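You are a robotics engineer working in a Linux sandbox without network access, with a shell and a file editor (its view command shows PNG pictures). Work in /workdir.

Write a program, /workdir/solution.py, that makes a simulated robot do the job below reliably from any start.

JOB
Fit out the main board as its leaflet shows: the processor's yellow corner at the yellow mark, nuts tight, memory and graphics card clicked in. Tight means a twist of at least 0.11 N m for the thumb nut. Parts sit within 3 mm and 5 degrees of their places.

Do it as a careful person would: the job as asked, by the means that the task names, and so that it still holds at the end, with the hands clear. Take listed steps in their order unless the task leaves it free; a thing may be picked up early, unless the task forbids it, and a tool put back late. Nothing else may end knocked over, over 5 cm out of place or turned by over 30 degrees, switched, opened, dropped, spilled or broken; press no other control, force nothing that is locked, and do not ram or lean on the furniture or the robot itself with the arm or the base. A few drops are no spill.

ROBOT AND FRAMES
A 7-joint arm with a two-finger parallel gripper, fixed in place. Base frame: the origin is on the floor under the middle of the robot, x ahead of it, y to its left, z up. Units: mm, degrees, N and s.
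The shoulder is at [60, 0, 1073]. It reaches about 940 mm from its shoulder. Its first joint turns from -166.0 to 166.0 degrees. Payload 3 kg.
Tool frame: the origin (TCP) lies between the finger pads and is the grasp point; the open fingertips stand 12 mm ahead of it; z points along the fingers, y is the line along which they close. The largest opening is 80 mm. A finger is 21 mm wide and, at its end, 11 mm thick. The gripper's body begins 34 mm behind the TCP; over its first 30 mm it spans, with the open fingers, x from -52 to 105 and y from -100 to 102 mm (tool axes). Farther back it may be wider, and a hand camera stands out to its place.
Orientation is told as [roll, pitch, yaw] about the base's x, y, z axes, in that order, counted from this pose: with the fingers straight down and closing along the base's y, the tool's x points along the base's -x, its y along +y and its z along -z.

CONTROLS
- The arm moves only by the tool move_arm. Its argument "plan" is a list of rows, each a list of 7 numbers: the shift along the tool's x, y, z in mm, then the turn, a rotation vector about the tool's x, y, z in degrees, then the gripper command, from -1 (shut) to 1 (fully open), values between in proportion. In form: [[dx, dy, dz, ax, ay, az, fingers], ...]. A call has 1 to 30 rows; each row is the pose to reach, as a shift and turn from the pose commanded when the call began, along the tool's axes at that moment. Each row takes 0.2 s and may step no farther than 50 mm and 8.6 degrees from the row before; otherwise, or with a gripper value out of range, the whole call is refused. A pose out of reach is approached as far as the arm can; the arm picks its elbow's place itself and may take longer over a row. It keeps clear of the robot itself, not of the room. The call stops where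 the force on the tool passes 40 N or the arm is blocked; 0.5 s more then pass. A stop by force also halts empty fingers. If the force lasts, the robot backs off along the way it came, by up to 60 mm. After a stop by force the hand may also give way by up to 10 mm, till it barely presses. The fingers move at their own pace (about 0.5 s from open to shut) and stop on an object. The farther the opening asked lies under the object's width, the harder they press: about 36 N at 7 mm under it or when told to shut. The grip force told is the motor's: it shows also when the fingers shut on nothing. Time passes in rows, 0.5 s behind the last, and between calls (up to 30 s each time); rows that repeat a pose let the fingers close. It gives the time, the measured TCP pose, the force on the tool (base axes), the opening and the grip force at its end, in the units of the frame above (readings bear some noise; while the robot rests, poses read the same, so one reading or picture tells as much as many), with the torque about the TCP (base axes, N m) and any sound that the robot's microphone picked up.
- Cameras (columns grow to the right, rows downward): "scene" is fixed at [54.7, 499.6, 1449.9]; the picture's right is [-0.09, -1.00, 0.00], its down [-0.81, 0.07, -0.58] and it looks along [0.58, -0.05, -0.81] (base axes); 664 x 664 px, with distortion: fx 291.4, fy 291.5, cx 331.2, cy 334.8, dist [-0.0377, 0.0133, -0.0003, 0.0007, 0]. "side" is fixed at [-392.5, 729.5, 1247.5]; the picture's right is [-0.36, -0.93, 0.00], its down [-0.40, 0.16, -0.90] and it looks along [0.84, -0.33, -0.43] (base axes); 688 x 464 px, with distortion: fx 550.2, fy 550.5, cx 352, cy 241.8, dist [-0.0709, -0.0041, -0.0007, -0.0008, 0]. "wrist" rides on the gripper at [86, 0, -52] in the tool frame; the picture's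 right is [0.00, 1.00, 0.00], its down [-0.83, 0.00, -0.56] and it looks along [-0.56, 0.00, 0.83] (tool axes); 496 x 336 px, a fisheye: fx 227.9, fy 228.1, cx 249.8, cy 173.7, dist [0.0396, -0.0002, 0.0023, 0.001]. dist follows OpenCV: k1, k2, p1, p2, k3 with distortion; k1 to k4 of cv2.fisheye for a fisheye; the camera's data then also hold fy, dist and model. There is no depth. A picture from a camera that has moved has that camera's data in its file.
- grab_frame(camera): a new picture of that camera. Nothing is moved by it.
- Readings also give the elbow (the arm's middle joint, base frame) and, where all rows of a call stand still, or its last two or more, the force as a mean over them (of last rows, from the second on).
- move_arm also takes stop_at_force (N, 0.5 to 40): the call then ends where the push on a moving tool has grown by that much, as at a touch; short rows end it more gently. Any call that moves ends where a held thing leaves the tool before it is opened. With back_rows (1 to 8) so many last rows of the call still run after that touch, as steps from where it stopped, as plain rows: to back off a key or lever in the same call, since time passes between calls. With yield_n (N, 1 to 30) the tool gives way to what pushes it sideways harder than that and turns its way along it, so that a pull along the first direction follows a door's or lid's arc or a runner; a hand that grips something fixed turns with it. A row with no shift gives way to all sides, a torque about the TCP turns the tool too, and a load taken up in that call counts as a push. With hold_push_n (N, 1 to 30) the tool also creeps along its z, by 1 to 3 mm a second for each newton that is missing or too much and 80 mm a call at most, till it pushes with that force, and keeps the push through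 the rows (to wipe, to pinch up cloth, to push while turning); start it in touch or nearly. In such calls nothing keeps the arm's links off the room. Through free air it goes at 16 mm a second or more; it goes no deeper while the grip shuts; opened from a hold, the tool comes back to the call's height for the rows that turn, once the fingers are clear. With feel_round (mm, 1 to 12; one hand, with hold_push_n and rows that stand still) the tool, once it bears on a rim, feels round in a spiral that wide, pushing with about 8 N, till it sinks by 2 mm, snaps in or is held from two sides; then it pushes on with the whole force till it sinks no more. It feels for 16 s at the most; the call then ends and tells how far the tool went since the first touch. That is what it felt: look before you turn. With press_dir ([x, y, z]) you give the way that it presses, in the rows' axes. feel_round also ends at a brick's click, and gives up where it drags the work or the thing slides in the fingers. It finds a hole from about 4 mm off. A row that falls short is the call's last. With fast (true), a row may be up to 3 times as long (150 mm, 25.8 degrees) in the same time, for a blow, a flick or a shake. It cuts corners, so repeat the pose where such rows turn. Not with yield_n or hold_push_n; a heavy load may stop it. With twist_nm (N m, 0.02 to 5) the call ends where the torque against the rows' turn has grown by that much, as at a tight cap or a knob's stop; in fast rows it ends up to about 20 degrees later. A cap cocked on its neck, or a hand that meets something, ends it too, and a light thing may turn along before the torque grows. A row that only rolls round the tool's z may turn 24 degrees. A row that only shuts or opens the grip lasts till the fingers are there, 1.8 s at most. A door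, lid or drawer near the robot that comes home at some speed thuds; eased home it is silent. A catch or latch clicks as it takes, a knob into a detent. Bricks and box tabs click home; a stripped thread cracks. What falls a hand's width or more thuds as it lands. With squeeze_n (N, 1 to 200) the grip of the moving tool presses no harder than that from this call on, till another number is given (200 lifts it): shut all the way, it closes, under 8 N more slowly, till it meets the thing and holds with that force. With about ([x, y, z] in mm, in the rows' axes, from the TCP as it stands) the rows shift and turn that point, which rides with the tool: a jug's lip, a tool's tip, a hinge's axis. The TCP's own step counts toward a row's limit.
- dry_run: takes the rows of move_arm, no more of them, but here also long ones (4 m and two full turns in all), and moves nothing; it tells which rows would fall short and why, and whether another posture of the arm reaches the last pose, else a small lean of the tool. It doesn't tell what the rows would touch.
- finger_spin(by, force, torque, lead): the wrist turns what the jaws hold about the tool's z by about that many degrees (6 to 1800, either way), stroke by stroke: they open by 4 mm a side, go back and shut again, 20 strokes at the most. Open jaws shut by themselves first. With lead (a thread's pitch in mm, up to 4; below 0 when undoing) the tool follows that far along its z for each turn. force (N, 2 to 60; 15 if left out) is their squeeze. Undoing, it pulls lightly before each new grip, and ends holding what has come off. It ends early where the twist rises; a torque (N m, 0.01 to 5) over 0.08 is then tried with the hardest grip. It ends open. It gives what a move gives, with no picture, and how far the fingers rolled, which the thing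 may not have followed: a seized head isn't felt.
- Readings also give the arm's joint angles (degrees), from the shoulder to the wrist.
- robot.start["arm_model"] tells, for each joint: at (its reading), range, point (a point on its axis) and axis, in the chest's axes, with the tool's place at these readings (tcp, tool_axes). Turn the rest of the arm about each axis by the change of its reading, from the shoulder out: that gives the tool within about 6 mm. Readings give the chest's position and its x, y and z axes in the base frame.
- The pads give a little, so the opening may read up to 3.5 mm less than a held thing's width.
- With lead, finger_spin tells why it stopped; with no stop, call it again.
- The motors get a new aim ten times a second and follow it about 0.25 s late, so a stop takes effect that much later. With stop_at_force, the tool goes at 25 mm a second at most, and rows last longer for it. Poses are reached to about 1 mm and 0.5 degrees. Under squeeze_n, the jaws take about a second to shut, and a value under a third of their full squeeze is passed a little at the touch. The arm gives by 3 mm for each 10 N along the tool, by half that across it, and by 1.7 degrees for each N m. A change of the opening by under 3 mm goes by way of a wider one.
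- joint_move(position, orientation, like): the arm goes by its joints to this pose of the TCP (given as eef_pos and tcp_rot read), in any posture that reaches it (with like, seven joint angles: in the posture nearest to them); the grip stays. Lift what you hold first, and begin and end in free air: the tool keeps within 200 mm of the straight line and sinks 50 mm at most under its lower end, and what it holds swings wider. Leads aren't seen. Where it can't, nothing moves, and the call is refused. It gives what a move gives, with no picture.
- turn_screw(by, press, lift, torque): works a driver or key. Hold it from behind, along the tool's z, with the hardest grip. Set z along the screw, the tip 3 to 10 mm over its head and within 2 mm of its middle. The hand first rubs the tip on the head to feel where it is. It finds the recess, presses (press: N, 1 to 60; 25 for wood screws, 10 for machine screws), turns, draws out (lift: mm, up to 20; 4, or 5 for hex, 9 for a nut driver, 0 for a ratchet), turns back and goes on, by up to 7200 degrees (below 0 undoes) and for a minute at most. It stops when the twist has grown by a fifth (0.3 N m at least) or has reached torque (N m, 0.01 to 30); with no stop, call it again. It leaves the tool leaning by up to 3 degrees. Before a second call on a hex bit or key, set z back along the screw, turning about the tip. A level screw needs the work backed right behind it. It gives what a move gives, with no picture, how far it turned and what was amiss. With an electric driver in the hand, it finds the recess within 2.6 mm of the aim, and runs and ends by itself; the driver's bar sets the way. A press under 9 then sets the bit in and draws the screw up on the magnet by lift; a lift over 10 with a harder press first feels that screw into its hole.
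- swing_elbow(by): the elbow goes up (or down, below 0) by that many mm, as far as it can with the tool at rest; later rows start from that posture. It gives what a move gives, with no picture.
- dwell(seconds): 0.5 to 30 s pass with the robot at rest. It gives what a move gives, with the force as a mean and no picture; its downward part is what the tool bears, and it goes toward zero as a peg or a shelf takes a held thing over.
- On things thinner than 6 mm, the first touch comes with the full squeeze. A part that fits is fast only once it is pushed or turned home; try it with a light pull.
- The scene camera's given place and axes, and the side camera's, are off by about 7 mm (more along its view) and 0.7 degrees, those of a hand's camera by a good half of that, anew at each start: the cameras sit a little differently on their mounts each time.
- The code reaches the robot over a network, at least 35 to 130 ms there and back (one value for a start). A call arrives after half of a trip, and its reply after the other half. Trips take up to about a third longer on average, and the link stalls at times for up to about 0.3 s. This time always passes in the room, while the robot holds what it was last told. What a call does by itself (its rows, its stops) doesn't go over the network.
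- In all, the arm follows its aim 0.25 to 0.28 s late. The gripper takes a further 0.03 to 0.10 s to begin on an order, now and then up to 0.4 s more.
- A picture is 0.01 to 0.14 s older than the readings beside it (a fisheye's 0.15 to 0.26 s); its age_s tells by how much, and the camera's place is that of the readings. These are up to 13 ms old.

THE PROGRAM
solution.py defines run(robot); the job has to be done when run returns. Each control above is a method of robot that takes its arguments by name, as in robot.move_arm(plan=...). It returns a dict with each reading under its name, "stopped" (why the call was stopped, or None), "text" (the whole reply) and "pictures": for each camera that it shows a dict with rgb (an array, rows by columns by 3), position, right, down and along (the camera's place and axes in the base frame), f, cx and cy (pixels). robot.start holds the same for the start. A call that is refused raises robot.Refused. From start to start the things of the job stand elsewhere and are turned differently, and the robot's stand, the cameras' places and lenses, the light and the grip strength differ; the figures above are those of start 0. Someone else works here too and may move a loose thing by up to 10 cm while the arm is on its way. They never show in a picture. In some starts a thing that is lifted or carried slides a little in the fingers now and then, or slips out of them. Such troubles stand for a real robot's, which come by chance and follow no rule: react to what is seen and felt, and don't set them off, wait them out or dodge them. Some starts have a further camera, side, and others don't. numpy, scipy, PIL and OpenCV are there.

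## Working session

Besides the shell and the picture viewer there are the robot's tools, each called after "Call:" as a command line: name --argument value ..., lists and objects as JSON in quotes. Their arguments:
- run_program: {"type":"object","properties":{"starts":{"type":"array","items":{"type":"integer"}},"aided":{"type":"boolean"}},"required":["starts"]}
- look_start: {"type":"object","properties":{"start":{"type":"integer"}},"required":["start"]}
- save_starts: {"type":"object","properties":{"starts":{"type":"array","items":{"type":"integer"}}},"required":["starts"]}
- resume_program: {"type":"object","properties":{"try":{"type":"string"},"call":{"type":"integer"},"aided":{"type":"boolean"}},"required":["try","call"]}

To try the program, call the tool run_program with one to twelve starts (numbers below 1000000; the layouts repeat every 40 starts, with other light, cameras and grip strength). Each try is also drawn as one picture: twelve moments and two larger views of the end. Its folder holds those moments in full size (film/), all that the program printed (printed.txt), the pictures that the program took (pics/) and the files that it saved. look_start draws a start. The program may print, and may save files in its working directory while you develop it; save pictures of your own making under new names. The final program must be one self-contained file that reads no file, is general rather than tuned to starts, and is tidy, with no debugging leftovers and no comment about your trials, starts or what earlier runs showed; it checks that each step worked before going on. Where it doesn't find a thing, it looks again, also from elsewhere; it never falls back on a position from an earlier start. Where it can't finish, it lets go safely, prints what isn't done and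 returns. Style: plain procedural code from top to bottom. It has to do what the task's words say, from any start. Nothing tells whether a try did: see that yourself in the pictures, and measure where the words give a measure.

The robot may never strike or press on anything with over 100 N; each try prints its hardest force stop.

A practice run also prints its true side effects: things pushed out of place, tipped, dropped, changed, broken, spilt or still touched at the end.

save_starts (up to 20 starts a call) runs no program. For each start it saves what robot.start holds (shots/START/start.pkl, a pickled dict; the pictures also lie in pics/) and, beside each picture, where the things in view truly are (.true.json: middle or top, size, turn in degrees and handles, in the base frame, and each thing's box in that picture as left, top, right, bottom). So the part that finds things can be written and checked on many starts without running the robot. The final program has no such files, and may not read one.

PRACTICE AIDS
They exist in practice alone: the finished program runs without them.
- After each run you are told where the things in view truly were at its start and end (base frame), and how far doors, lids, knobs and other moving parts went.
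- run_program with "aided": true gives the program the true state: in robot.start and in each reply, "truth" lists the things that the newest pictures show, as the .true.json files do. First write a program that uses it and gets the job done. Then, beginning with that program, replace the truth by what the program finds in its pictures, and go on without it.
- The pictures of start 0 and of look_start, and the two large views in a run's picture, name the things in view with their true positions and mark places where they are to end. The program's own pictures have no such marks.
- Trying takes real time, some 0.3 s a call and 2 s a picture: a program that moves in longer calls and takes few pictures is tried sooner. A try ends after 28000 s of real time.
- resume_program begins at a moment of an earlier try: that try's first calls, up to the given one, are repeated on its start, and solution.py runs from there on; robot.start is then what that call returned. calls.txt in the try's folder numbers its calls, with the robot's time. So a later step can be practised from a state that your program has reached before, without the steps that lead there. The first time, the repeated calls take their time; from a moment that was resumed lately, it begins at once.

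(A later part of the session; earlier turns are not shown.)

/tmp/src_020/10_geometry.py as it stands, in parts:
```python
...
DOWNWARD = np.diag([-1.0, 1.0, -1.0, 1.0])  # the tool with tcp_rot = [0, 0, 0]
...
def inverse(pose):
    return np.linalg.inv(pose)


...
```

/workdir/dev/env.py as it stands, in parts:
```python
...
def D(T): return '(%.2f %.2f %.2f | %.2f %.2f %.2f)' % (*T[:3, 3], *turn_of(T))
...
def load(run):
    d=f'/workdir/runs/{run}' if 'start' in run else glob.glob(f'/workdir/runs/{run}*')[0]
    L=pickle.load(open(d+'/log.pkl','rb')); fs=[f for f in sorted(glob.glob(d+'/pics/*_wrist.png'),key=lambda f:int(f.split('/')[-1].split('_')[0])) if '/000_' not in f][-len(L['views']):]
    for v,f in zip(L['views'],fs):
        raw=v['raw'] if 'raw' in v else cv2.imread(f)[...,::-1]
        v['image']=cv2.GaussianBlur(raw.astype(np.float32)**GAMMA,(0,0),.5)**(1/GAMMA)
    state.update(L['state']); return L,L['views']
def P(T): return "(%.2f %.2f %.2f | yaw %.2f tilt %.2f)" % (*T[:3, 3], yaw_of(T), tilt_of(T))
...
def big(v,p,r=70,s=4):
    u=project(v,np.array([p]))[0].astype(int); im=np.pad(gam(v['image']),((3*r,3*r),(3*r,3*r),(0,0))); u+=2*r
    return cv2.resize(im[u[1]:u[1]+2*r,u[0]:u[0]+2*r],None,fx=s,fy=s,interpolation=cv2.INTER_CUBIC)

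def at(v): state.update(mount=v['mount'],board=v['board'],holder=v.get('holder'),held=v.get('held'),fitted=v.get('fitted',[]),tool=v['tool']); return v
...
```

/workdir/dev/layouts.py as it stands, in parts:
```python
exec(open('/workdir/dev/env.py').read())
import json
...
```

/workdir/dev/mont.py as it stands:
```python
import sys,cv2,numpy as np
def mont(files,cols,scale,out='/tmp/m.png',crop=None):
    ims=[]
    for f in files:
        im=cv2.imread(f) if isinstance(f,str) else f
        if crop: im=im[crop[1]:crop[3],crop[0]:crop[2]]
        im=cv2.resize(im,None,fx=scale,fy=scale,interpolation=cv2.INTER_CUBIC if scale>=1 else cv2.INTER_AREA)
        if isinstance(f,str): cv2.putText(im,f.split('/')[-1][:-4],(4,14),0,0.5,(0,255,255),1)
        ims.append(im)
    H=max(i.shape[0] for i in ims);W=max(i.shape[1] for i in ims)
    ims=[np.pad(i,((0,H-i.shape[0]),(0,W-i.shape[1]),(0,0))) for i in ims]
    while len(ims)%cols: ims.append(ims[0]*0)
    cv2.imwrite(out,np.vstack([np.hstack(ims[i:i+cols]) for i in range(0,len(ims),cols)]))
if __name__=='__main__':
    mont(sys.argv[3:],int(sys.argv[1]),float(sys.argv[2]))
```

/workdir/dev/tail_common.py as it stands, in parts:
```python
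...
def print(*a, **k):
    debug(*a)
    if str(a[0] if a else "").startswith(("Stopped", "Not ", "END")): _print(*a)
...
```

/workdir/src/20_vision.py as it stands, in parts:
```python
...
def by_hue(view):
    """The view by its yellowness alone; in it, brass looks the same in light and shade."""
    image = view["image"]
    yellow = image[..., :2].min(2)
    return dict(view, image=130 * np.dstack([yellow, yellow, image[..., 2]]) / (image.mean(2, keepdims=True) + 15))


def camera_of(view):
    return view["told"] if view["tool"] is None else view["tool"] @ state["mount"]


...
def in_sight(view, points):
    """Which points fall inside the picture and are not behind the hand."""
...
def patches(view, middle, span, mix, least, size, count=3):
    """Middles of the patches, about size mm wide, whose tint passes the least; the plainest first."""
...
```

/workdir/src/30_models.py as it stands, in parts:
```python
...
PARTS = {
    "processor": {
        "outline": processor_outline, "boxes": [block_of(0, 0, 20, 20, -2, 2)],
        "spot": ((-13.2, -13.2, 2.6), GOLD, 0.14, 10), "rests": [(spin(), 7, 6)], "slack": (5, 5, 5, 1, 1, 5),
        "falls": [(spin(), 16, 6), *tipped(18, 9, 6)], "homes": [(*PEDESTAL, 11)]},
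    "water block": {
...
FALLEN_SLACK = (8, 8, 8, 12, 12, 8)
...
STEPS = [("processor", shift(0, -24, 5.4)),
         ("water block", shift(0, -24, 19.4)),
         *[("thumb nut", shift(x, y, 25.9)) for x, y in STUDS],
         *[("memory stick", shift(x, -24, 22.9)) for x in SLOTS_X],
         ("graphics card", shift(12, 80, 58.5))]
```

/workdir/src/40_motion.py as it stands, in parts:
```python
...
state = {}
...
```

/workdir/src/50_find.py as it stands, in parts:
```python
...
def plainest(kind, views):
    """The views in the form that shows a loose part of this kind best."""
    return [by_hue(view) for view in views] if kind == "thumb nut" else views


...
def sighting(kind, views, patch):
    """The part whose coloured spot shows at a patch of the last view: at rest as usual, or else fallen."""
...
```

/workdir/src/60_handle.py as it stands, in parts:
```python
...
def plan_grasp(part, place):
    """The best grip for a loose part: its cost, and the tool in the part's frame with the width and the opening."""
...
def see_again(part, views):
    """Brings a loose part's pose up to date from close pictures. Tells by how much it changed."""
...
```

```bash
cd /workdir && cat src/70_fit.py dev/tail_common.py dev/env.py dev/lg.sh dev/ed.py
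```

```text
# ---------------------------------------------------------------- fitting

# For each part: the height over its seat from which it is aimed, how exactly, and the height under which it is in.
ENTRY = {"processor": (5.5, 0.35, 1.4), "water block": (15, 0.7, 4), "thumb nut": (13.5, 0.5, 6.2),
         "memory stick": (14, 0.6, 7), "graphics card": (14, 0.5, 2.5)}
PITCH = 0.8  # of the studs' thread
TIGHT = 0.11  # N m


def over(seat, height):
    """The tool's pose with the held part so high over its seat."""
    return raised(state["board"] @ seat, height) @ inverse(state["held"]["pose"])


def offset_from(seat):
    """The held part's frame, told from its seat."""
    return inverse(state["board"] @ seat) @ state["tool"] @ state["held"]["pose"]


def aim_at(seat, height, within):
    """Holds the part exactly over its seat, by pictures that show both."""
    for _ in range(4):
        settle(over(seat, height), within)
        view = snap()
        see_held(view)
        if not see_board(view):
            raise Trouble("the main board is no longer where it was seen")
        debug("aim", D(offset_from(seat)))
        if np.linalg.norm(offset_from(seat)[:2, 3]) < within and offset_from(seat)[2, 3] > height - 2:
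            return


def push_down(force, rows, **options):
    send([state["aim"]] * rows, hold_push_n=force, press_dir=list(map(float, -state["aim"][2, :3])), **options)


def set_in(place):
    """Carries the held part to its place and lowers it in. Returns the seat that it took."""
    kind = state["held"]["kind"]
    aim_height, within, inside = ENTRY[kind]
    for _ in range(3):
        seat = cheapest(seats(kind, place, inverse(state["held"]["pose"])),
                        lambda seat: crowding(over(seat, 4), state["width"] + 9, obstacles()))[1]
        travel(over(seat, aim_height + 18))
        view = snap()
        see_held(view)
        if see_board(view):
            break
        check_board()
    for attempt in range(4):
        aim_at(seat, aim_height, within)
        move(over(seat, -3), step=1.2, stop_at_force=4)
        brief("down " + D(offset_from(seat)))
        if offset_from(seat)[2, 3] > inside:
            push_down(9 if kind in ("memory stick", "graphics card") else 4, 7)
            brief("lean " + D(offset_from(seat)))
        if offset_from(seat)[2, 3] > inside and attempt and not state["clicked"]:
            push_down(7, 3, feel_round=1.5)
            brief("feel " + D(offset_from(seat)))
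        if offset_from(seat)[2, 3] <= inside or state["clicked"]:
            return seat
        go(raised(state["aim"], aim_height - offset_from(seat)[2, 3]), step=3)
    raise Trouble(f"the {kind} does not go in")


def press_home(seat):
    """Pushes the held part down till its latch has clicked, and eases off."""
    for force in (15, 22, 28):
        push_down(force, 8)
        brief("press " + D(offset_from(seat)))
        if state["clicked"] and force > 15:
            break
    push_down(2, 3)
    if not state["clicked"]:
        raise Trouble(f"the {state['held']['kind']} did not click in")


def see_fitted(kind, seat, view, heights=(0,)):
    """A part's frame told from its seat, and the share of its outline that shows there."""
    see_board(view)
    place = state["board"] @ seat
    pose, share = best_fit(PARTS[kind]["outline"], [raised(place, z) for z in heights], [view], (1, 1, 2, 1, 1, 1))
    debug("fitted?", kind, D(inverse(place) @ pose), round(share, 2))
    return inverse(place) @ pose, share


def spin_nut(seat, height, **options):
    """One run of finger_spin on a nut so high over its seat. Tells whether the twist rose to the torque asked."""
    set_fingers(24)
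    tips = carry(state["board"] @ seat, (0, 0, 17.3 + max(height, 0)))
    settle(frame(tips, (0, 0, yaw_of(state["tool"]))) @ DOWNWARD, 0.6)
    reply = note(state["robot"].finger_spin(lead=PITCH, **options))
    state.update(aim=state["tool"], opening=state["width"])
    brief("spin %s " % options + D(inverse(state["board"] @ seat) @ state["tool"] @ DOWNWARD))
    return "twist" in (reply["stopped"] or "")


def nut_height(seat):
    """How high the nut under the hand stands over its seat."""
    offset, share = see_fitted("thumb nut", seat, snap(), (0, 2, 4, 6))
    if share < 0.45 or np.linalg.norm(offset[:2, 3]) > 3:
        raise Trouble("the thumb nut is not on its stud")
    return offset[2, 3]


def tighten(seat, height):
    """Spins the nut down its stud, draws it up with the hardest grip, and tests its twist."""
    state["held"] = None
    for _ in range(6):
        seated = spin_nut(seat, height, by=float(np.clip(360 * (height + 0.8) / PITCH, 300, 1200)), force=20, torque=0.08)
        height = nut_height(seat)
        if seated and height < 1.2:
            break
    for reserve in (0.02, 0.015, 0.01, 0.005):
        spin_nut(seat, 0, by=400, force=60, torque=2 * TIGHT)
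        if spin_nut(seat, 0, by=60, force=60, torque=TIGHT + reserve) and nut_height(seat) < 1.2:
            return
    raise Trouble("the thumb nut does not get tight")


def check_fitted(kind, seat):
    """Looks whether a part sits in its place, if need be from a second side."""
    view = snap()
    for turn in (50, -50, None):
        offset, share = see_fitted(kind, seat, view)
        distance, angle = gap(np.eye(4), offset)
        if share > 0.5 and distance < 2.2 and angle < 3.5:
            return
        if turn:
            middle = (state["board"] @ seat)[:3, 3]
            view = look(middle, 170, bearing(middle) + turn, 55)
    raise Trouble(f"the {kind} does not sit in its place")


def take(kind, place):
    """Gets a part into the hand; it is set down and taken anew till it is held as it has to be."""
    for _ in range(8):
        if not state["held"]:
            fetch_board()
            if kind in ("memory stick", "graphics card"):
                fetch_holder(kind)
            pick_up(kind, place)
        if "loosely" in state["held"]:
            grip_anew()
        if ready(kind, inverse(state["held"]["gripped"])):
            return
        if kind == "thumb nut":
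            turn_nut(place)
        else:
            lean_stick()
    raise Trouble(f"the {kind} could not be stood upright")


def resume(kind):
    """Looks at a part that has been let go at its seat. Tells whether it could be finished there."""
    seat, state["placed"] = state["placed"], None
    middle = (state["board"] @ seat)[:3, 3]
    offset, share = see_fitted(kind, seat, look(middle, 150, bearing(middle) + 30, 50), (0, 3, 6, 9))
    if share > 0.5 and kind == "thumb nut":
        state["placed"] = seat
        set_fingers(24)
        travel(frame(middle + (0, 0, 60), (0, 0, bearing(middle) + 45)) @ DOWNWARD)
        tighten(seat, offset[2, 3])
        return True
    if share > 0.5:
        expect(kind, state["board"] @ seat @ offset)
    return False


def install(kind, place):
    """Takes a part and fits it."""
    if state["placed"] is None or not resume(kind):
        take(kind, place)
        state["clicked"] = False
        seat = set_in(place)
        if kind in ("memory stick", "graphics card"):
            press_home(seat)
        state["placed"] = seat
        if kind == "thumb nut":
            tighten(seat, offset_from(seat)[2, 3])
    let_go()
    check_fitted(kind, state["placed"])
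    state["fitted"].append((kind, state["placed"]))
    state["placed"] = None


# ---------------------------------------------------------------- the job

def recover():
    """After a trouble: frees the hand, rises, and looks where the things are now."""
    where, lost = state["tool"][:3, 3], state["held"] is not None and not holds()
    if lost:
        state.update(held=None, empty=[])
    if not state["held"]:
        set_fingers(max(state["opening"], state["width"] + 5))
    move(raised(state["aim"], max(CLEAR_Z + 20 - where[2], 0)), step=8)
    check_board()
    if not state["held"] and state["placed"] is None and len(state["fitted"]) < len(STEPS):
        set_fingers(80)
        survey([STEPS[len(state["fitted"])][0]], [np.r_[where[:2], BOARD_Z]] if lost else [])


def persist(action, *arguments):
    """Does a step, and tries again after a trouble."""
    for attempt in range(10):
        try:
            if attempt:
                recover()
            return action(*arguments)
        except Trouble as trouble:
            debug("TROUBLE", trouble)
            brief()
            last = trouble
    raise last


def run(robot):
    begin(robot)
    home = state["tool"]
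    try:
        calibrate()
        survey()
        for kind, place in STEPS:
            debug("=====", kind)
            persist(install, kind, place)
    except (Trouble, robot.Refused) as trouble:
        left = ", ".join(kind for kind, _ in STEPS[len(state["fitted"]):])
        print(f"Stopped: {trouble}. Not fitted: {left}.")
    try:
        if state["held"] and holds():
            set_down(state["held"]["from"], state["held"]["from"])
        persist(return_holder)
        travel(home)
    except (Trouble, robot.Refused) as trouble:
        print(f"Not tidied up: {trouble}.")


# ======== development hooks
import pickle, time, traceback, glob, os
np.set_printoptions(suppress=True, precision=2, linewidth=200)
_print = print
_out = open("log.txt", "w", buffering=1)
def debug(*a, **k): _print(*a, file=_out)
def print(*a, **k):
    debug(*a)
    if str(a[0] if a else "").startswith(("Stopped", "Not ", "END")): _print(*a)
LOG = {"views": [], "marks": {}, "calls": 0}
_snap = snap
def snap():
    v = _snap()
    import inspect
    v["tag"] = "/".join(f.function for f in inspect.stack()[1:5][::-1]); v["n"] = len(LOG["views"]); v["time"] = state["reply"]["time"]
    LOG["views"].append(dict(v, image=None, mount=state["mount"], board=state.get("board"), holder=state.get("holder"), held=dict(state["held"]) if state["held"] else None, fitted=list(state["fitted"])))
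    print("  #%d t=%.0f"%(v["n"],v["time"]))
    return v
class Counted:
    def __init__(s, r): s.r = r; s.start = r.start; s.Refused = r.Refused
    def __getattr__(s, n):
        f = getattr(s.r, n)
        def g(*a, **k):
            LOG["calls"] += 1
            t = time.time(); r = f(*a, **k); c = LOG.setdefault("real", {}).setdefault(n, [0, 0]); c[0] += 1; c[1] += time.time() - t
            if r.get("heard"): print("   heard", r["heard"], "t", r.get("time"))
            return r
        return g
def plain(): return {k: v for k, v in state.items() if k not in ("robot",)}
def mark(name):
    import copy
    LOG["marks"][name] = (LOG["calls"], copy.deepcopy({k: (v if k != "reply" else {a: b for a, b in v.items() if a != "pictures"}) for k, v in plain().items()}))
    print("MARK", name, "call", LOG["calls"], "t", state["reply"]["time"])
def restore(robot, run, name):
    L = pickle.load(open(glob.glob(f"/workdir/runs/{run}*/log.pkl")[0], "rb"))
    LOG["calls"], s = L["marks"][name]
    state.update(s); state["robot"] = Counted(robot)
def dump():
    LOG["state"] = {k: v for k, v in plain().items() if k != "reply"}
    pickle.dump(LOG, open("log.pkl", "wb"))
def P(T):
    return "(%.2f %.2f %.2f | yaw %.2f tilt %.2f)" % (*T[:3, 3], yaw_of(T), tilt_of(T))
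def D(T): return "(%.2f %.2f %.2f | %.2f %.2f %.2f)" % (*T[:3, 3], *turn_of(T))
def brief(t=""):
    r = state["reply"]
    skip = ('stopped','text','time','eef_pos','tcp_rot','contact_force','mean force','moment','width','gripper_force','joint angles','elbow','chest position','chest axes','pictures','truth','stopped in row',"joints allow a turn about the tool's z of",'stops so far','arm_model')
    print(t, "t", r["time"], "F", r.get("mean force", r["contact_force"]), "M", r["moment"], "w", r["width"], r["gripper_force"], "|", (r["stopped"] or "")[:60], {k: str(v)[:200] for k, v in r.items() if k not in skip and not k.startswith('stopped')} or "")
def truth(name):
    out = {}
    for cam in ("scene", "side"):
        for t in state["robot"].grab_frame(camera=cam)["truth"]:
            if t["name"] == name: out[tuple(t["centre"])] = shift(*t["centre"]) @ spin(z=t["yaw"])
    return list(out.values())
_run = run
def trial(robot): _run(Counted(robot))
T0 = time.time()
def run(robot):
    try: trial(robot)
    except Exception: traceback.print_exc(file=_out); _print("EXC", traceback.format_exc()[-300:])
    finally:
        print("END real %.0f cpu %.0f" % (time.time() - T0, time.process_time()), {k: (v[0], round(v[1])) for k, v in LOG.get("real", {}).items()}, "fitted", len(state.get("fitted", []))); dump()
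import sys,pickle,time,glob,warnings; sys.path.insert(0,'/workdir/dev'); warnings.simplefilter('ignore')
for f in sorted(glob.glob('/workdir/src/*.py')): exec(compile(open(f).read(),f,'exec'))
from mont import mont
debug=brief=print
def D(T): return '(%.2f %.2f %.2f | %.2f %.2f %.2f)' % (*T[:3, 3], *turn_of(T))
state.update(loose=[],fitted=[],held=None,met=[],empty=[],placed=None)
from lib import grid
np.set_printoptions(suppress=True,precision=2,linewidth=200)
def load(run):
    d=f'/workdir/runs/{run}' if 'start' in run else glob.glob(f'/workdir/runs/{run}*')[0]
    L=pickle.load(open(d+'/log.pkl','rb')); fs=[f for f in sorted(glob.glob(d+'/pics/*_wrist.png'),key=lambda f:int(f.split('/')[-1].split('_')[0])) if '/000_' not in f][-len(L['views']):]
    for v,f in zip(L['views'],fs):
        raw=v['raw'] if 'raw' in v else cv2.imread(f)[...,::-1]
        v['image']=cv2.GaussianBlur(raw.astype(np.float32)**GAMMA,(0,0),.5)**(1/GAMMA)
    state.update(L['state']); return L,L['views']
def P(T): return "(%.2f %.2f %.2f | yaw %.2f tilt %.2f)" % (*T[:3, 3], yaw_of(T), tilt_of(T))
def gam(im): return (255*(np.clip(im,0,255)/255)**0.75*1.1).clip(0,255).astype(np.uint8)[...,::-1].copy()
def ortho(vs,T,hx,hy,res,step=10):
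    X,Y=np.meshgrid(np.arange(-hx,hx+1e-6,res),np.arange(hy,-hy-1e-6,-res))
    Q=carry(T,np.stack([X,Y,0*X],-1))
    A=np.array([np.where(in_sight(v,Q)[...,None],colours_at(v,project(v,Q)),np.nan) for v in vs])
    return grid(gam(np.nan_to_num(np.nanmedian(A,axis=0))),hx,hy,res,step)
def overlay(v,items,scale=3,pad=25,full=False):
    im=cv2.resize(gam(v['image']),None,fx=scale,fy=scale,interpolation=cv2.INTER_CUBIC); allp=[]
    for o,T in items:
        eye=carry(inverse(T),camera_of(v)[:3,3]); r=o(eye) if callable(o) else o
        r=r[(unit(eye-r[:,:3])*r[:,9:12]).sum(1)>.12]; r=r[in_sight(v,carry(T,r[:,:3]))]
        u=(project(v,carry(T,r[:,:3]))+.5)*scale-.5; allp.append(u)
        for q in u: cv2.circle(im,tuple(int(round(x*8)) for x in q),9,(255,0,255),-1,cv2.LINE_AA,3)
    u=np.vstack(allp) if allp else []
    if len(u) and not full:
        a=np.maximum(u.min(0)-pad*scale,0).astype(int); b=(u.max(0)+pad*scale).astype(int); im=im[a[1]:b[1],a[0]:b[0]]
    return im
def refine(build,par,T,vs,slack,reach=(4,3,2,2,2),fixed=(),pslack=2.0,quiet=False):
    """joint fit of shape parameters (dict) and pose"""
    from scipy.optimize import least_squares
    keys=[k for k in par if k not in fixed]; fr=np.flatnonzero(slack)
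    for rr in reach:
        ms=[];eyes=[]
        for v in vs:
            eye=carry(inverse(T),camera_of(v)[:3,3]); o=build(par); o=o(eye) if callable(o) else o
            ms.append(match_edges(v,np.c_[o,np.arange(len(o))],T,rr)); eyes.append(eye)
        w=np.concatenate([m['weight'] for m in ms]); n0=[len(o)]
        def f(x):
            d=np.zeros(6); d[fr]=x[:len(fr)]; p=dict(par); p.update({k:par[k]+x[len(fr)+i] for i,k in enumerate(keys)})
            o=build(p); mm=[dict(m,rows=(o(e) if callable(o) else o)[m['rows'][:,15].astype(int)]) for m,e in zip(ms,eyes)]
            return misses(vs,mm,T@frame(d[:3],d[3:]),state['mount']),p,T@frame(d[:3],d[3:])
        n=len(fr)+len(keys); r=f(np.zeros(n))[0]
        def col(e):
            try: return (f(e*.002)[0]-r)/.002
            except IndexError: return -(f(-e*.002)[0]-r)/.002
        J=np.array([col(e) for e in np.eye(n)]).T; s=np.zeros(n)
        for sc in rr*np.array([.6,.4,.25,.2,.2]):
            t=w/(1+((r+J@s)/sc)**2)**2; H=J.T@(J*t[:,None])+np.diag(np.r_[1/np.array(slack,float)[fr]**2,np.full(len(keys),pslack**-2)]); s=-np.linalg.solve(H,J.T@(t*r))
        par={**par,**{k:par[k]+s[len(fr)+i] for i,k in enumerate(keys)}}; d=np.zeros(6); d[fr]=s[:len(fr)]; T=T@frame(d[:3],d[3:])
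    sd=np.sqrt(np.diag(np.linalg.inv(H)))*.5; e=r+J@s
    if not quiet: print(P(T),'share %.2f'%np.mean(w*np.exp(-.5*(e/.7)**2)),' '.join(f'{k}={par[k]:.2f}({sd[len(fr)+i]:.2f})' for i,k in enumerate(keys)))
    return par,T
def big(v,p,r=70,s=4):
    u=project(v,np.array([p]))[0].astype(int); im=np.pad(gam(v['image']),((3*r,3*r),(3*r,3*r),(0,0))); u+=2*r
    return cv2.resize(im[u[1]:u[1]+2*r,u[0]:u[0]+2*r],None,fx=s,fy=s,interpolation=cv2.INTER_CUBIC)

def at(v): state.update(mount=v['mount'],board=v['board'],holder=v.get('holder'),held=v.get('held'),fitted=v.get('fitted',[]),tool=v['tool']); return v
def joint(build,par,groups,reach=(4,3,2,2,2),fixed=(),pslack=2.0):
    """groups: dicts with views,T,slack(,T0 prior centre); shared shape parameters"""
    keys=[k for k in par if k not in fixed]; nk=len(keys)
    for rr in reach:
        o0=build(par); os_=[build({**par,k:par[k]+.002}) for k in keys]; data=[]
        for g in groups:
            state['mount']=g['views'][0]['mount']; vs=g['views']; T=g['T']; g.setdefault('T0',T); g.setdefault('acc',np.zeros(6))
            eyes=[carry(inverse(T),camera_of(v)[:3,3]) for v in vs]
            tab=lambda o,e:(o(e) if callable(o) else o)
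            ms=[match_edges(v,np.c_[tab(o0,e),np.arange(len(tab(o0,e)))],T,rr) for v,e in zip(vs,eyes)]
            w=np.concatenate([m['weight'] for m in ms]); r=misses(vs,ms,T,state['mount'])
            Jp=np.array([(misses(vs,ms,T@frame(d[:3],d[3:]),state['mount'])-r)/.002 for d in np.eye(6)*.002]).T
            Jk=np.zeros((len(r),nk))
            for i,o in enumerate(os_):
                ts=[tab(o,e) for e in eyes]
                if all(len(t)==len(tab(o0,e)) for t,e in zip(ts,eyes)): Jk[:,i]=(misses(vs,[dict(m,rows=t[m['rows'][:,15].astype(int)]) for m,t in zip(ms,ts)],T,state['mount'])-r)/.002
            data.append((w,r,Jp,Jk))
        n=nk+6*len(groups); s=np.zeros(n)
        for sc in rr*np.array([.6,.4,.25,.2,.2]):
            H=np.zeros((n,n)); b=np.zeros(n); H[range(nk),range(nk)]=pslack**-2
            for j,(g,(w,r,Jp,Jk)) in enumerate(zip(groups,data)):
                ix=np.r_[:nk,nk+6*j:nk+6*j+6]; J=np.c_[Jk,Jp]; e=r+J@s[ix]; t=w/(1+(e/sc)**2)**2
                H[np.ix_(ix,ix)]+=J.T@(J*t[:,None]); b[ix]+=J.T@(t*r); pr=1/np.array(g['slack'],float)**2
                H[ix[nk:],ix[nk:]]+=pr; b[ix[nk:]]+=pr*g['acc']; g['share']=np.mean(w*np.exp(-.5*(e/.7)**2))
            s=-np.linalg.solve(H,b)
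        par={**par,**{k:par[k]+s[i] for i,k in enumerate(keys)}}
        for j,g in enumerate(groups): d=s[nk+6*j:nk+6*j+6]; g['T']=g['T']@frame(d[:3],d[3:]); g['acc']=g['acc']+d
    sd=np.sqrt(np.diag(np.linalg.inv(H)))*.5
    print(' '.join(f'{k}={par[k]:.2f}({sd[i]:.2f})' for i,k in enumerate(keys)))
    return par
#!/bin/bash
# lg.sh run_start [from-pattern count]
grep -v '^  #\|^held\|^board\|^aim' /workdir/runs/$1/log.txt | sed -e 's/ M \[[^]]*\]//' -e 's/stopped in row \([0-9]*\): the force on the tool changed by as much a*/TOUCH \1/' -e 's/the twist at the wrist rose to the torque asked for/TWIST/' -e "s/'fingers rolled'/rolled/" | cut -c1-190
def sub(f,*pairs):
    f='/workdir/src/'+f; s=open(f).read()
    for a,b in pairs:
        assert s.count(a)==1,(f,a,s.count(a)); s=s.replace(a,b)
    open(f,'w').write(s)
def between(f,a,b,new):
    f='/workdir/src/'+f; s=open(f).read(); i=s.index(a); j=s.index(b,i) if b else len(s); open(f,'w').write(s[:i]+new+s[j:])
```

```bash
cd /workdir && cat > /tmp/c1.py <<'EOF'
exec(open('/workdir/dev/env.py').read())
for run,kind,place in (('020_start33','thumb nut',(514,295,775)),('020_start4','memory stick',(357,648,767.5)),('020_start11','thumb nut',(563,272,748)),('020_start26','thumb nut',(302,778,748))):
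    L,V=load(run); print('=====',run,len(V))
    place=np.array(place,float)
    n=0
    for v in V[::-1]:
        at(v)
        if v['held'] or not in_sight(v,place[None]).all(): continue
        d=np.linalg.norm(camera_of(v)[:3,3]-place)
        if d>330: continue
        state['loose']=[];state['empty']=[]
        t=time.time()
        ps=list(patches(plainest(kind,[v])[0],place,100,*PARTS[kind]['spot'][1:],3))
        ps=[p for p in ps if np.linalg.norm(p-place)<(70 if kind=='memory stick' else 25)]
        out=[sighting(kind,[v],p) for p in ps]
        print(v['n'],v['tag'][-30:],round(d),[(P(o['pose']),round(o['share'],2),o['slack']==FALLEN_SLACK) for o in out],round(time.time()-t,1))
        n+=1
        if n>6: break
EOF
python3 /tmp/c1.py
```

```text
===== 020_start33 117
115 persist/recover/survey/look 232 [('(512.78 294.57 779.57 | yaw 18.45 tilt 113.09)', 0.6, True)] 1.3
112 persist/recover/survey/look 283 [('(508.05 291.05 784.12 | yaw -0.07 tilt 94.63)', 0.6, True)] 1.3
106 rsist/recover/check_board/look 230 [('(513.32 292.76 782.53 | yaw -139.66 tilt 27.94)', 0.66, True)] 1.3
104 persist/recover/survey/look 230 [('(512.81 293.82 780.65 | yaw 18.43 tilt 112.97)', 0.62, True)] 1.4
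101 persist/recover/survey/look 282 [('(506.78 291.00 784.90 | yaw -114.07 tilt 55.88)', 0.6, True)] 1.3
95 rsist/recover/check_board/look 231 [('(513.64 292.68 782.84 | yaw -140.07 tilt 27.90)', 0.7, True)] 1.3
94 install/take/pick_up/look 151 [('(513.20 291.21 782.06 | yaw -18.46 tilt 21.30)', 0.75, True)] 1.3
===== 020_start4 169
167 holder/loose_parts/survey/look 234 [('(356.72 649.18 767.73 | yaw -42.52 tilt 86.13)', 0.72, True)] 19.2
166 holder/loose_parts/survey/look 307 [('(354.79 648.07 769.06 | yaw -44.14 tilt 90.60)', 0.7, True)] 18.0
164 holder/loose_parts/survey/look 326 [('(373.41 636.28 766.95 | yaw -57.33 tilt 41.50)', 0.64, True)] 17.1
163 holder/loose_parts/survey/look 240 [('(357.35 648.49 767.46 | yaw -43.49 tilt 89.73)', 0.76, True)] 19.2
162 holder/loose_parts/survey/look 255 [('(357.19 648.35 767.45 | yaw -43.32 tilt 85.85)', 0.81, True)] 19.7
161 holder/loose_parts/survey/look 241 [('(357.27 649.16 765.36 | yaw -43.52 tilt 86.25)', 0.84, True)] 19.0
160 _parts/survey/find_holder/look 317 [('(356.68 649.28 763.67 | yaw -44.03 tilt 87.85)', 0.84, True)] 19.9
===== 020_start11 84
83 install/take/pick_up/look 170 [('(563.69 272.39 748.01 | yaw -104.12 tilt 90.01)', 0.73, False), ('(552.43 265.43 752.21 | yaw 20.18 tilt 27.38)', 0.27, True)] 1.7
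82 persist/recover/survey/look 275 [('(562.41 273.13 747.72 | yaw 62.51 tilt 62.91)', 0.71, True), ('(562.30 273.02 747.73 | yaw 63.45 tilt 62.86)', 0.72, True)] 2.7
79 install/take/pick_up/look 172 [('(563.49 272.42 748.01 | yaw 73.74 tilt 89.97)', 0.75, False)] 0.5
78 persist/recover/survey/look 277 [('(562.71 273.29 747.09 | yaw -102.74 tilt 101.77)', 0.74, True), ('(561.20 269.99 752.06 | yaw 12.54 tilt 52.58)', 0.65, True)] 2.7
75 install/take/pick_up/look 170 [('(562.53 273.90 746.58 | yaw 62.07 tilt 66.04)', 0.73, True)] 1.4
74 persist/recover/survey/look 275 [('(562.63 274.23 744.86 | yaw -103.17 tilt 102.49)', 0.75, True)] 1.4
71 install/take/pick_up/look 169 [('(563.65 272.50 748.01 | yaw 74.75 tilt 89.97)', 0.78, False)] 0.4
===== 020_start26 103
102 install/take/pick_up/look 173 [('(301.93 778.37 747.98 | yaw 47.13 tilt 89.99)', 0.84, False), ('(302.18 778.05 748.63 | yaw 39.35 tilt 88.30)', 0.77, True)] 1.8
101 persist/recover/survey/look 309 [('(302.12 777.70 747.98 | yaw 48.72 tilt 89.98)', 0.8, False), ('(304.46 776.76 747.32 | yaw 17.01 tilt 62.78)', 0.71, True)] 1.7
98 install/take/pick_up/look 172 [('(301.68 778.17 747.97 | yaw 47.48 tilt 89.98)', 0.88, False), ('(304.34 774.84 751.73 | yaw 41.79 tilt 96.87)', 0.38, True)] 1.7
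97 persist/recover/survey/look 309 [('(301.96 778.41 747.99 | yaw 43.48 tilt 89.99)', 0.79, False), ('(303.81 777.13 747.69 | yaw 15.87 tilt 63.31)', 0.66, True)] 1.7
94 install/take/pick_up/look 172 [('(301.83 778.56 747.99 | yaw 47.31 tilt 89.99)', 0.89, False), ('(302.54 777.49 749.35 | yaw 30.78 tilt 77.23)', 0.73, True)] 1.8
93 persist/recover/survey/look 309 [('(302.01 777.94 748.02 | yaw -132.14 tilt 90.01)', 0.86, False), ('(301.87 778.77 747.89 | yaw 43.87 tilt 90.00)', 0.78, False)] 0.8
90 install/take/pick_up/look 173 [('(301.89 778.41 747.99 | yaw 47.15 tilt 89.98)', 0.87, False), ('(303.12 776.39 751.14 | yaw 30.24 tilt 77.79)', 0.75, True)] 1.7
```

```bash
cd /workdir && cat > /tmp/c2.py <<'EOF'
exec(open('/workdir/dev/env.py').read())
L,V=load('020_start33')
place=np.array((514,295,778.))
ims=[]
for i in (115,106,95,94,93,92):
    v=at(V[i]); ims.append(big(v,place,35,6)); print(i,v['tag'],np.linalg.norm(camera_of(v)[:3,3]-place))
mont(ims,3)
EOF
python3 /tmp/c2.py; cat dev/mont.py; ls runs/020_start33; cat runs/020_start33/printed.txt | head -30; dev/lg.sh 020_start33 | grep -v '^spin\|^fitted' | tail -60
```

```text
115 persist/recover/survey/look 229.41352052191317
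106 persist/recover/check_board/look 227.2791562004666
95 persist/recover/check_board/look 227.79602390072375
94 install/take/pick_up/look 148.71636552492402
93 persist/recover/survey/look 227.86798532631317
92 persist/recover/survey/look 341.002466753314
import sys,cv2,numpy as np
def mont(files,cols,scale,out='/tmp/m.png',crop=None):
    ims=[]
    for f in files:
        im=cv2.imread(f) if isinstance(f,str) else f
        if crop: im=im[crop[1]:crop[3],crop[0]:crop[2]]
        im=cv2.resize(im,None,fx=scale,fy=scale,interpolation=cv2.INTER_CUBIC if scale>=1 else cv2.INTER_AREA)
        if isinstance(f,str): cv2.putText(im,f.split('/')[-1][:-4],(4,14),0,0.5,(0,255,255),1)
        ims.append(im)
    H=max(i.shape[0] for i in ims);W=max(i.shape[1] for i in ims)
    ims=[np.pad(i,((0,H-i.shape[0]),(0,W-i.shape[1]),(0,0))) for i in ims]
    while len(ims)%cols: ims.append(ims[0]*0)
    cv2.imwrite(out,np.vstack([np.hstack(ims[i:i+cols]) for i in range(0,len(ims),cols)]))
if __name__=='__main__':
    mont(sys.argv[3:],int(sys.argv[1]),float(sys.argv[2]))
calls.txt
film
film.png
log.pkl
log.txt
pics
printed.txt
solution.py
Stopped: the thumb nut is no longer where it was seen. Not fitted: thumb nut, memory stick, memory stick, graphics card.
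END real 1328 cpu 180 {'grab_frame': (119, 230), 'move_arm': (264, 520), 'finger_spin': (15, 321)} fitted 5
survey 
   graphics card (439.62 592.78 805.25 | yaw -46.90 tilt 0.50) 0.90 
   memory stick (282.81 581.23 769.46 | yaw -46.66 tilt 0.01) 0.89 
   memory stick (317.35 544.36 769.43 | yaw -46.68 tilt 0.01) 0.79 
   thumb nut (-147.40 807.08 747.99 | yaw -2.23 tilt 90.00) 0.63 
   thumb nut (512.77 293.58 775.39 | yaw -164.34 tilt 89.99) 0.56 
   thumb nut (664.66 18.34 748.07 | yaw -118.78 tilt 89.99) 0.52
see thumb nut (-126.71 799.23 752.99 | yaw -0.00 tilt 0.01) [0.09, 0.12, 0.18]
TROUBLE the thumb nut is no longer where it was seen
 t 1008.5 F [-0.09, 0.37, 0.15] w 79.7 0.1 |  
holder (354.28 513.07 748.99 | yaw -46.78 tilt 0.00) 0.55
survey 
   graphics card (439.47 592.96 805.25 | yaw -46.81 tilt 0.58) 0.90 
   memory stick (282.45 580.77 769.48 | yaw -46.53 tilt 0.01) 0.86 
   memory stick (317.24 544.27 769.42 | yaw -46.48 tilt 0.02) 0.79 
   thumb nut (75.72 914.28 747.97 | yaw 140.48 tilt 90.00) 0.53 
   thumb nut (513.05 293.96 775.39 | yaw -163.59 tilt 89.99) 0.53 
   thumb nut (643.06 31.89 752.94 | yaw -0.00 tilt 0.00) 0.50
see thumb nut (78.88 915.49 747.96 | yaw 142.20 tilt 89.99) [0.19, 0.17]
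TROUBLE the thumb nut is no longer where it was seen
 t 1085.5 F [-0.02, 0.23, 0.07] w 79.7 0.0 |  
holder (354.03 513.01 748.99 | yaw -46.75 tilt 0.00) 0.53
survey 
   graphics card (439.13 592.37 805.36 | yaw -46.80 tilt 0.62) 0.90 
   memory stick (316.90 543.85 769.45 | yaw -46.36 tilt 0.01) 0.77 
   memory stick (282.30 580.55 769.45 | yaw -46.76 tilt 0.01) 0.76 
   thumb nut (511.70 295.04 775.39 | yaw -164.49 tilt 89.99) 0.51
see thumb nut (511.29 288.15 780.43 | yaw -0.00 tilt 0.01) [0.39, 0.47, 0.45]
TROUBLE the thumb nut is no longer where it was seen
 t 1155.2 F [-0.16, -0.02, -0.05] w 79.7 0.0 |  
holder (354.46 512.83 748.99 | yaw -46.82 tilt 0.00) 0.52
survey 
   graphics card (439.71 592.56 805.28 | yaw -46.84 tilt 0.72) 0.90 
   memory stick (282.87 580.55 769.44 | yaw -46.48 tilt 0.01) 0.83 
   memory stick (317.17 543.80 769.42 | yaw -46.38 tilt 0.02) 0.77 
   thumb nut (512.06 294.51 775.40 | yaw -165.44 tilt 89.99) 0.54 
   thumb nut (665.13 19.19 748.06 | yaw -115.84 tilt 89.99) 0.52
see thumb nut (511.99 295.15 775.44 | yaw 179.82 tilt 89.99) [0.33, 0.38, 0.39]
TROUBLE the thumb nut is no longer where it was seen
 t 1223.9 F [-0.01, 0.04, 0.0] w 79.7 0.0 |  
holder (354.47 513.13 748.99 | yaw -46.80 tilt 0.00) 0.56
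survey 
   graphics card (439.73 593.17 805.40 | yaw -46.77 tilt 0.80) 0.90 
   memory stick (282.88 581.03 769.54 | yaw -46.68 tilt 0.01) 0.86 
   memory stick (317.31 544.46 769.42 | yaw -46.45 tilt 0.02) 0.78 
   thumb nut (642.34 32.41 752.96 | yaw -0.00 tilt 0.00) 0.51
see thumb nut (655.05 11.27 753.00 | yaw -0.00 tilt 0.01) [0.0, 0.06, 0.47]
TROUBLE the thumb nut is no longer where it was seen
 t 1290.6 F [0.26, 0.23, -0.28] w 79.7 0.1 |  
holder (354.39 513.04 748.98 | yaw -46.81 tilt 0.00) 0.54
survey 
   graphics card (439.53 592.89 805.15 | yaw -46.88 tilt 0.58) 0.91 
   memory stick (317.23 544.31 769.40 | yaw -46.47 tilt 0.02) 0.76 
   memory stick (282.90 581.08 769.45 | yaw -46.84 tilt 0.01) 0.74 
   thumb nut (642.06 32.56 752.95 | yaw -0.00 tilt 0.00) 0.50
see thumb nut (654.18 11.34 753.00 | yaw -0.00 tilt 0.01) [0.0, 0.07, 0.47]
TROUBLE the thumb nut is no longer where it was seen
 t 1357.5 F [0.2, -0.23, -0.24] w 79.7 0.0 |  
Stopped: the thumb nut is no longer where it was seen. Not fitted: thumb nut, memory stick, memory stick, graphics card.
END real 1328 cpu 180 {'grab_frame': (119, 230), 'move_arm': (264, 520), 'finger_spin': (15, 321)} fitted 5Traceback (most recent call last):
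  File "/tmp/c2.py", line 7, in <module>
    mont(ims,3)
    ~~~~^^^^^^^
TypeError: mont() missing 1 required positional argument: 'scale'
```

View /tmp/m.png

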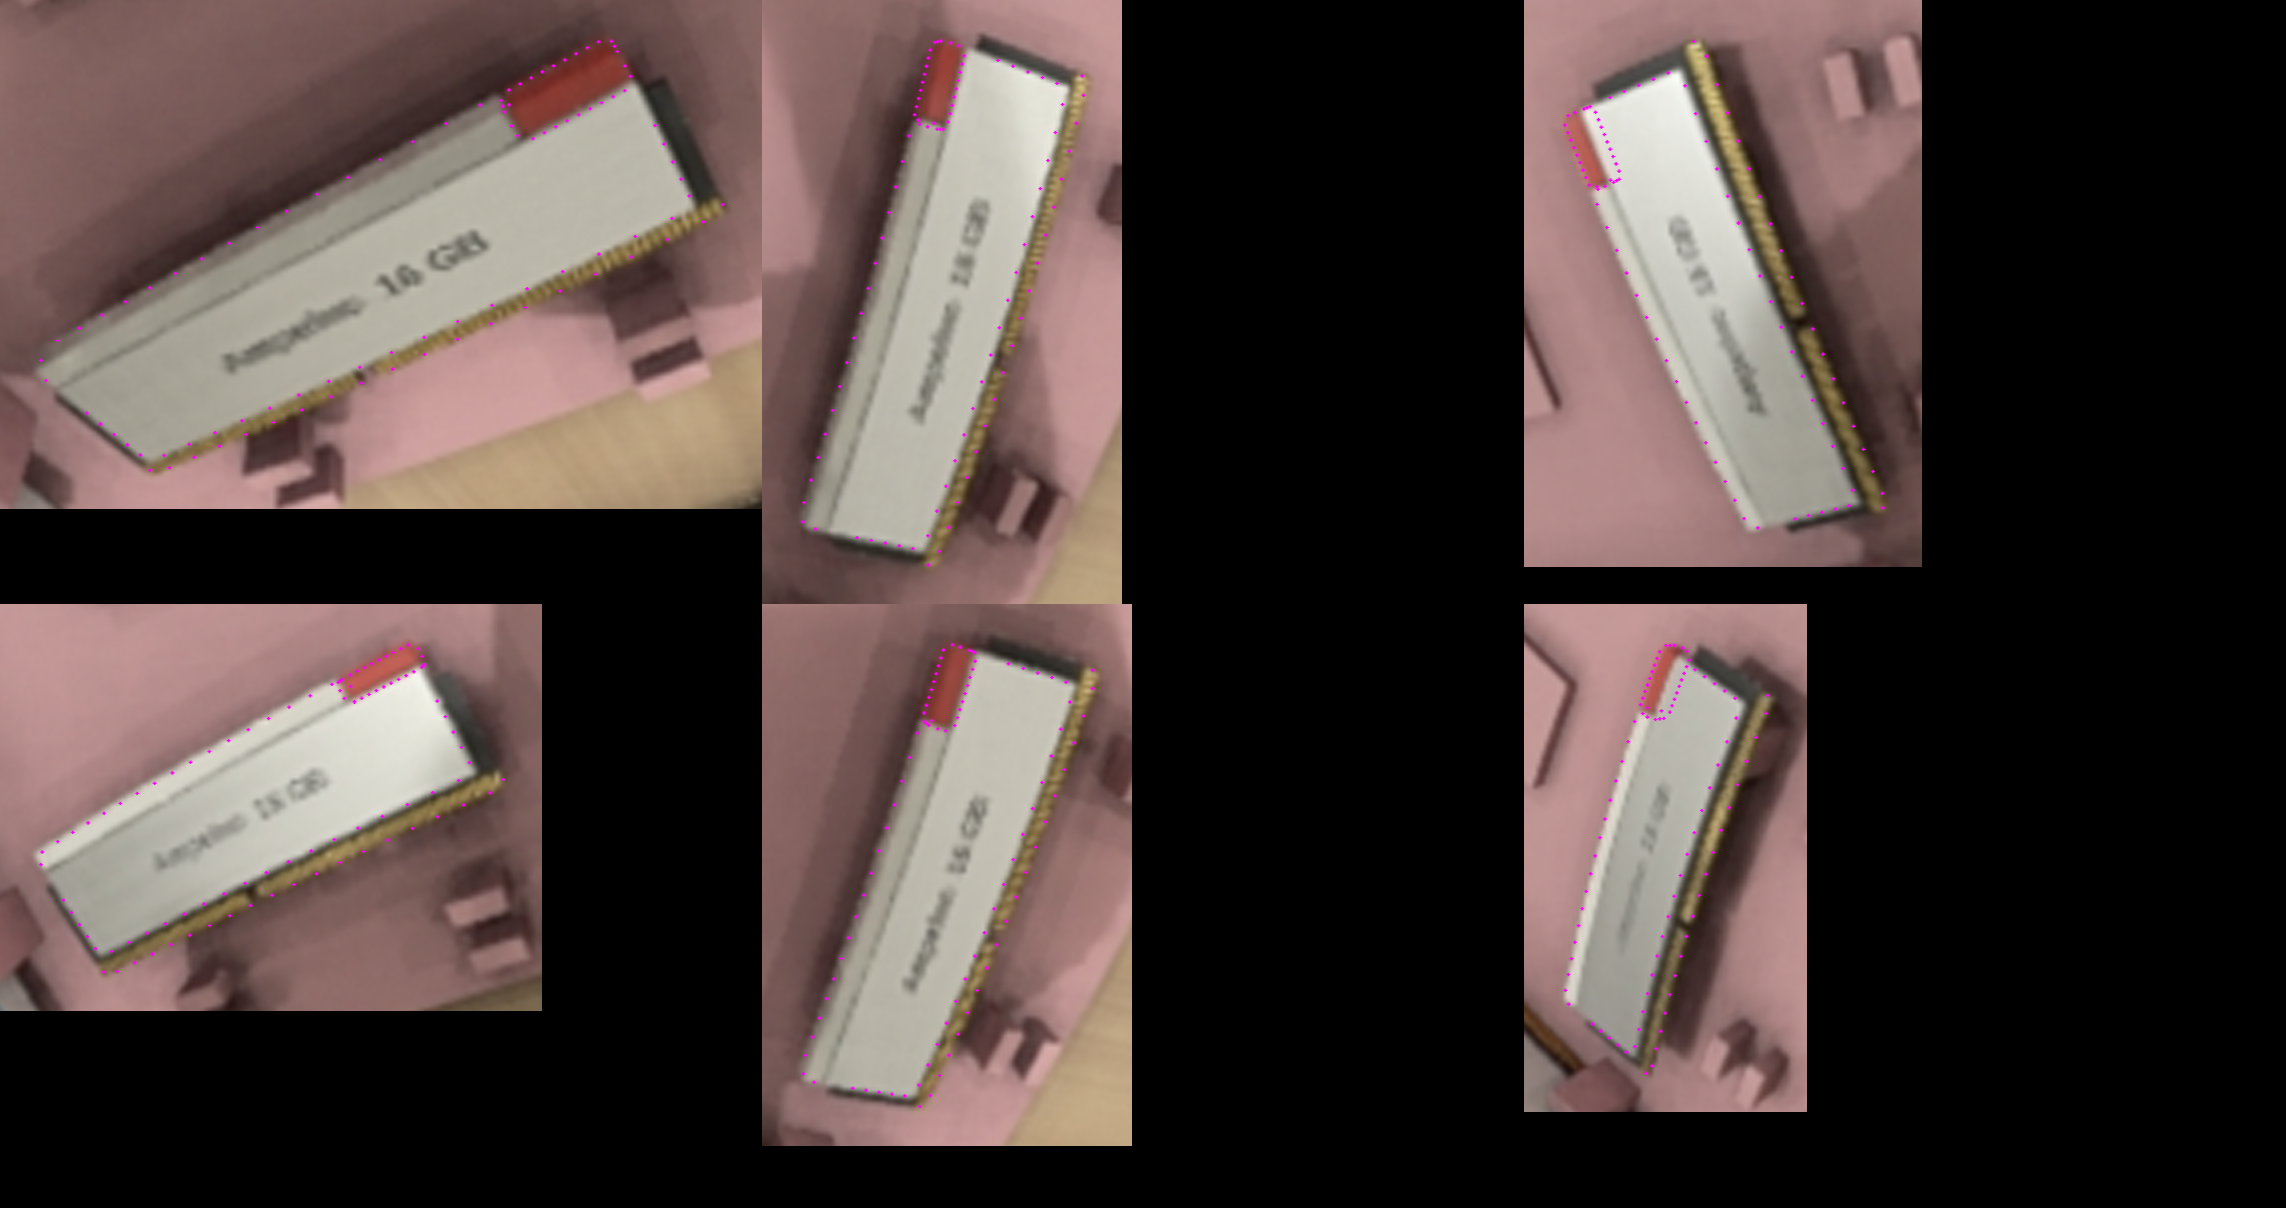

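```bash
cd /workdir && sed -i 's/mont(ims,3)/mont(ims,3,1)/' /tmp/c2.py && python3 /tmp/c2.py
```

```text
115 persist/recover/survey/look 229.41352052191317
106 persist/recover/check_board/look 227.2791562004666
95 persist/recover/check_board/look 227.79602390072375
94 install/take/pick_up/look 148.71636552492402
93 persist/recover/survey/look 227.86798532631317
92 persist/recover/survey/look 341.002466753314
```

View /tmp/m.png

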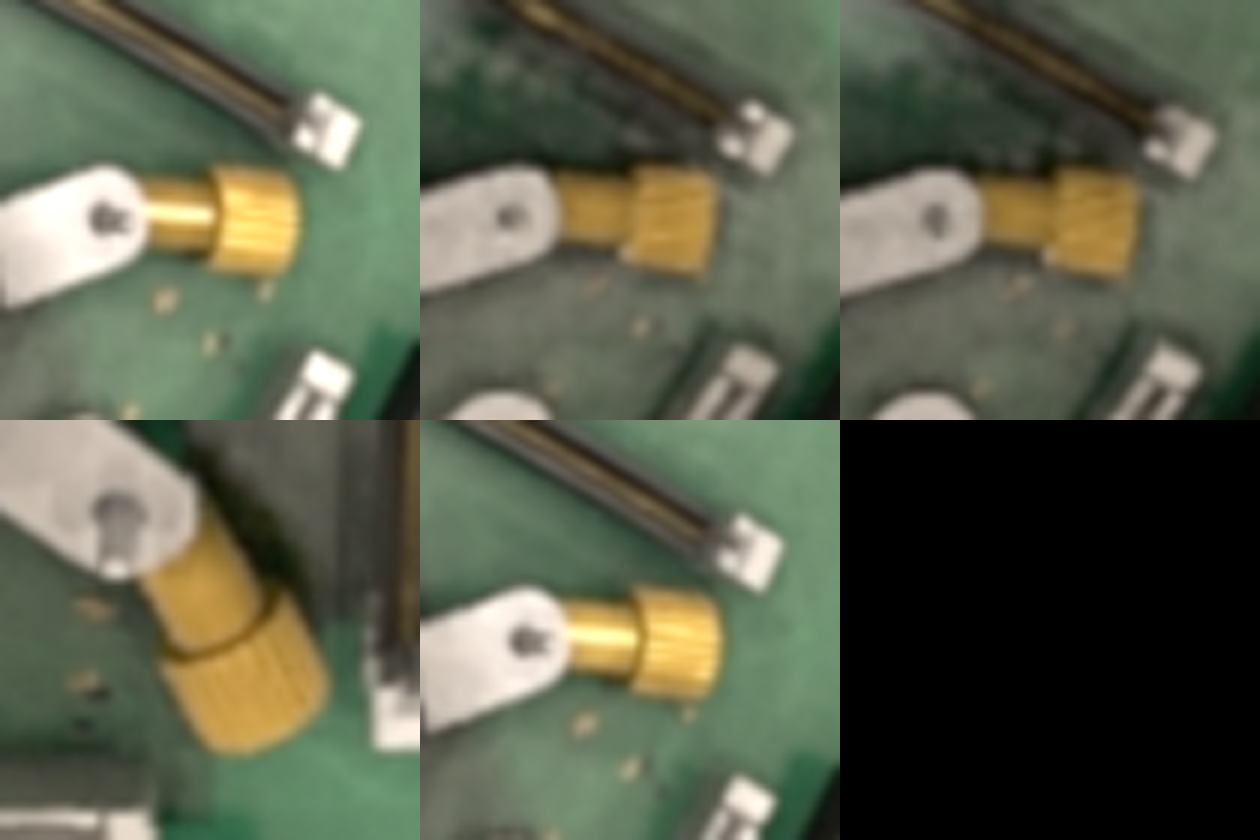

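```bash
cd /workdir && cat > /tmp/c3.py <<'EOF'
exec(open('/workdir/dev/env.py').read())
L,V=load('020_start33')
place=np.array((514,295,778.))
for pair in ((94,93),(93,94),(94,95),(95,94)):
    vs=[at(V[i]) for i in pair]; state['loose']=[]
    p=patches(by_hue(vs[0]),place,30,*PARTS['thumb nut']['spot'][1:],1)[0]
    part=sighting('thumb nut',vs[:1],p); state['loose']=[part]
    print(pair,P(part['pose']),part['share'])
    try: see_again(part,vs)
    except Trouble as t: print(t)
    t=time.time(); c,ch=plan_grasp(part,STEPS[5][1]); print(round(c),D(ch[0]),ch[1:],P(part['pose']@ch[0]@DOWNWARD),round(time.time()-t,1))
for run,i,place in (('020_start11',83,(563,272,748)),('020_start26',102,(302,778,748))):
    L,V=load(run); v=at(V[i]); state['loose']=[]; state['met']=[]
    part=sighting('thumb nut',[v],np.array(place,float)); state['loose']=[part]
    t=time.time(); c,ch=plan_grasp(part,STEPS[5][1]); print(run,P(part['pose']),D(inverse(state['holder'])@part['pose']),D(inverse(state['board'])@part['pose']),'\n  ',round(c),D(ch[0]),ch[1:],P(part['pose']@ch[0]@DOWNWARD),round(time.time()-t,1))
EOF
python3 /tmp/c3.py
```

```text
(94, 93) (512.23 293.85 780.10 | yaw 23.32 tilt 112.61) 0.5605524923673529
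see thumb nut (512.74 295.66 778.50 | yaw 18.93 tilt 113.65) [0.54, 0.57, 0.56] fallen
433 (0.00 8.66 2.00 | 46.72 46.72 -80.93) (15, 27) (510.95 300.65 785.63 | yaw 110.85 tilt 6.40) 0.4
(93, 94) (513.02 294.99 779.68 | yaw 18.80 tilt 113.08) 0.6455127942835823
see thumb nut (512.71 295.67 778.45 | yaw 19.00 tilt 113.49) [0.57, 0.54, 0.54] fallen
435 (0.00 10.00 7.00 | 69.28 -69.28 69.28) (15, 27) (509.10 305.44 784.83 | yaw -69.25 tilt 23.51) 0.4
(94, 95) (512.23 293.85 780.10 | yaw 23.32 tilt 112.61) 0.5605524923673529
see thumb nut (513.93 294.33 776.74 | yaw -140.70 tilt 30.36) [0.56, 0.61, 0.61] fallen
67 (0.00 0.00 18.00 | 109.58 142.80 0.00) (15, 27) (507.58 300.85 792.28 | yaw 143.53 tilt 30.36) 0.8
(95, 94) (513.59 292.50 783.21 | yaw -140.10 tilt 27.94) 0.6960964827321592
see thumb nut (513.91 294.37 776.69 | yaw -140.79 tilt 30.40) [0.61, 0.55, 0.55] fallen
67 (0.00 0.00 18.00 | 109.58 142.80 0.00) (15, 27) (507.49 300.84 792.22 | yaw 143.59 tilt 30.40) 0.5
020_start11 (563.70 272.38 748.00 | yaw -104.13 tilt 90.01) (-152.12 -88.88 -0.98 | 15.28 119.53 119.50) (-435.18 -158.65 -19.77 | 10.13 122.35 122.33) 
   180 (3.47 10.25 0.00 | -15.70 119.27 -119.27) (26, 38) (564.55 275.75 758.25 | yaw 75.86 tilt 15.00) 1.3
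020_start26 (301.78 778.23 747.99 | yaw 49.20 tilt 90.00) (-165.58 10.48 -0.98 | 67.37 72.18 72.18) (63.68 -433.98 -19.74 | 14.60 -119.90 -119.90) 
   202 (3.47 10.25 0.00 | -15.70 119.27 -119.27) (26, 38) (304.05 780.85 758.24 | yaw 49.05 tilt 15.00) 0.5
```

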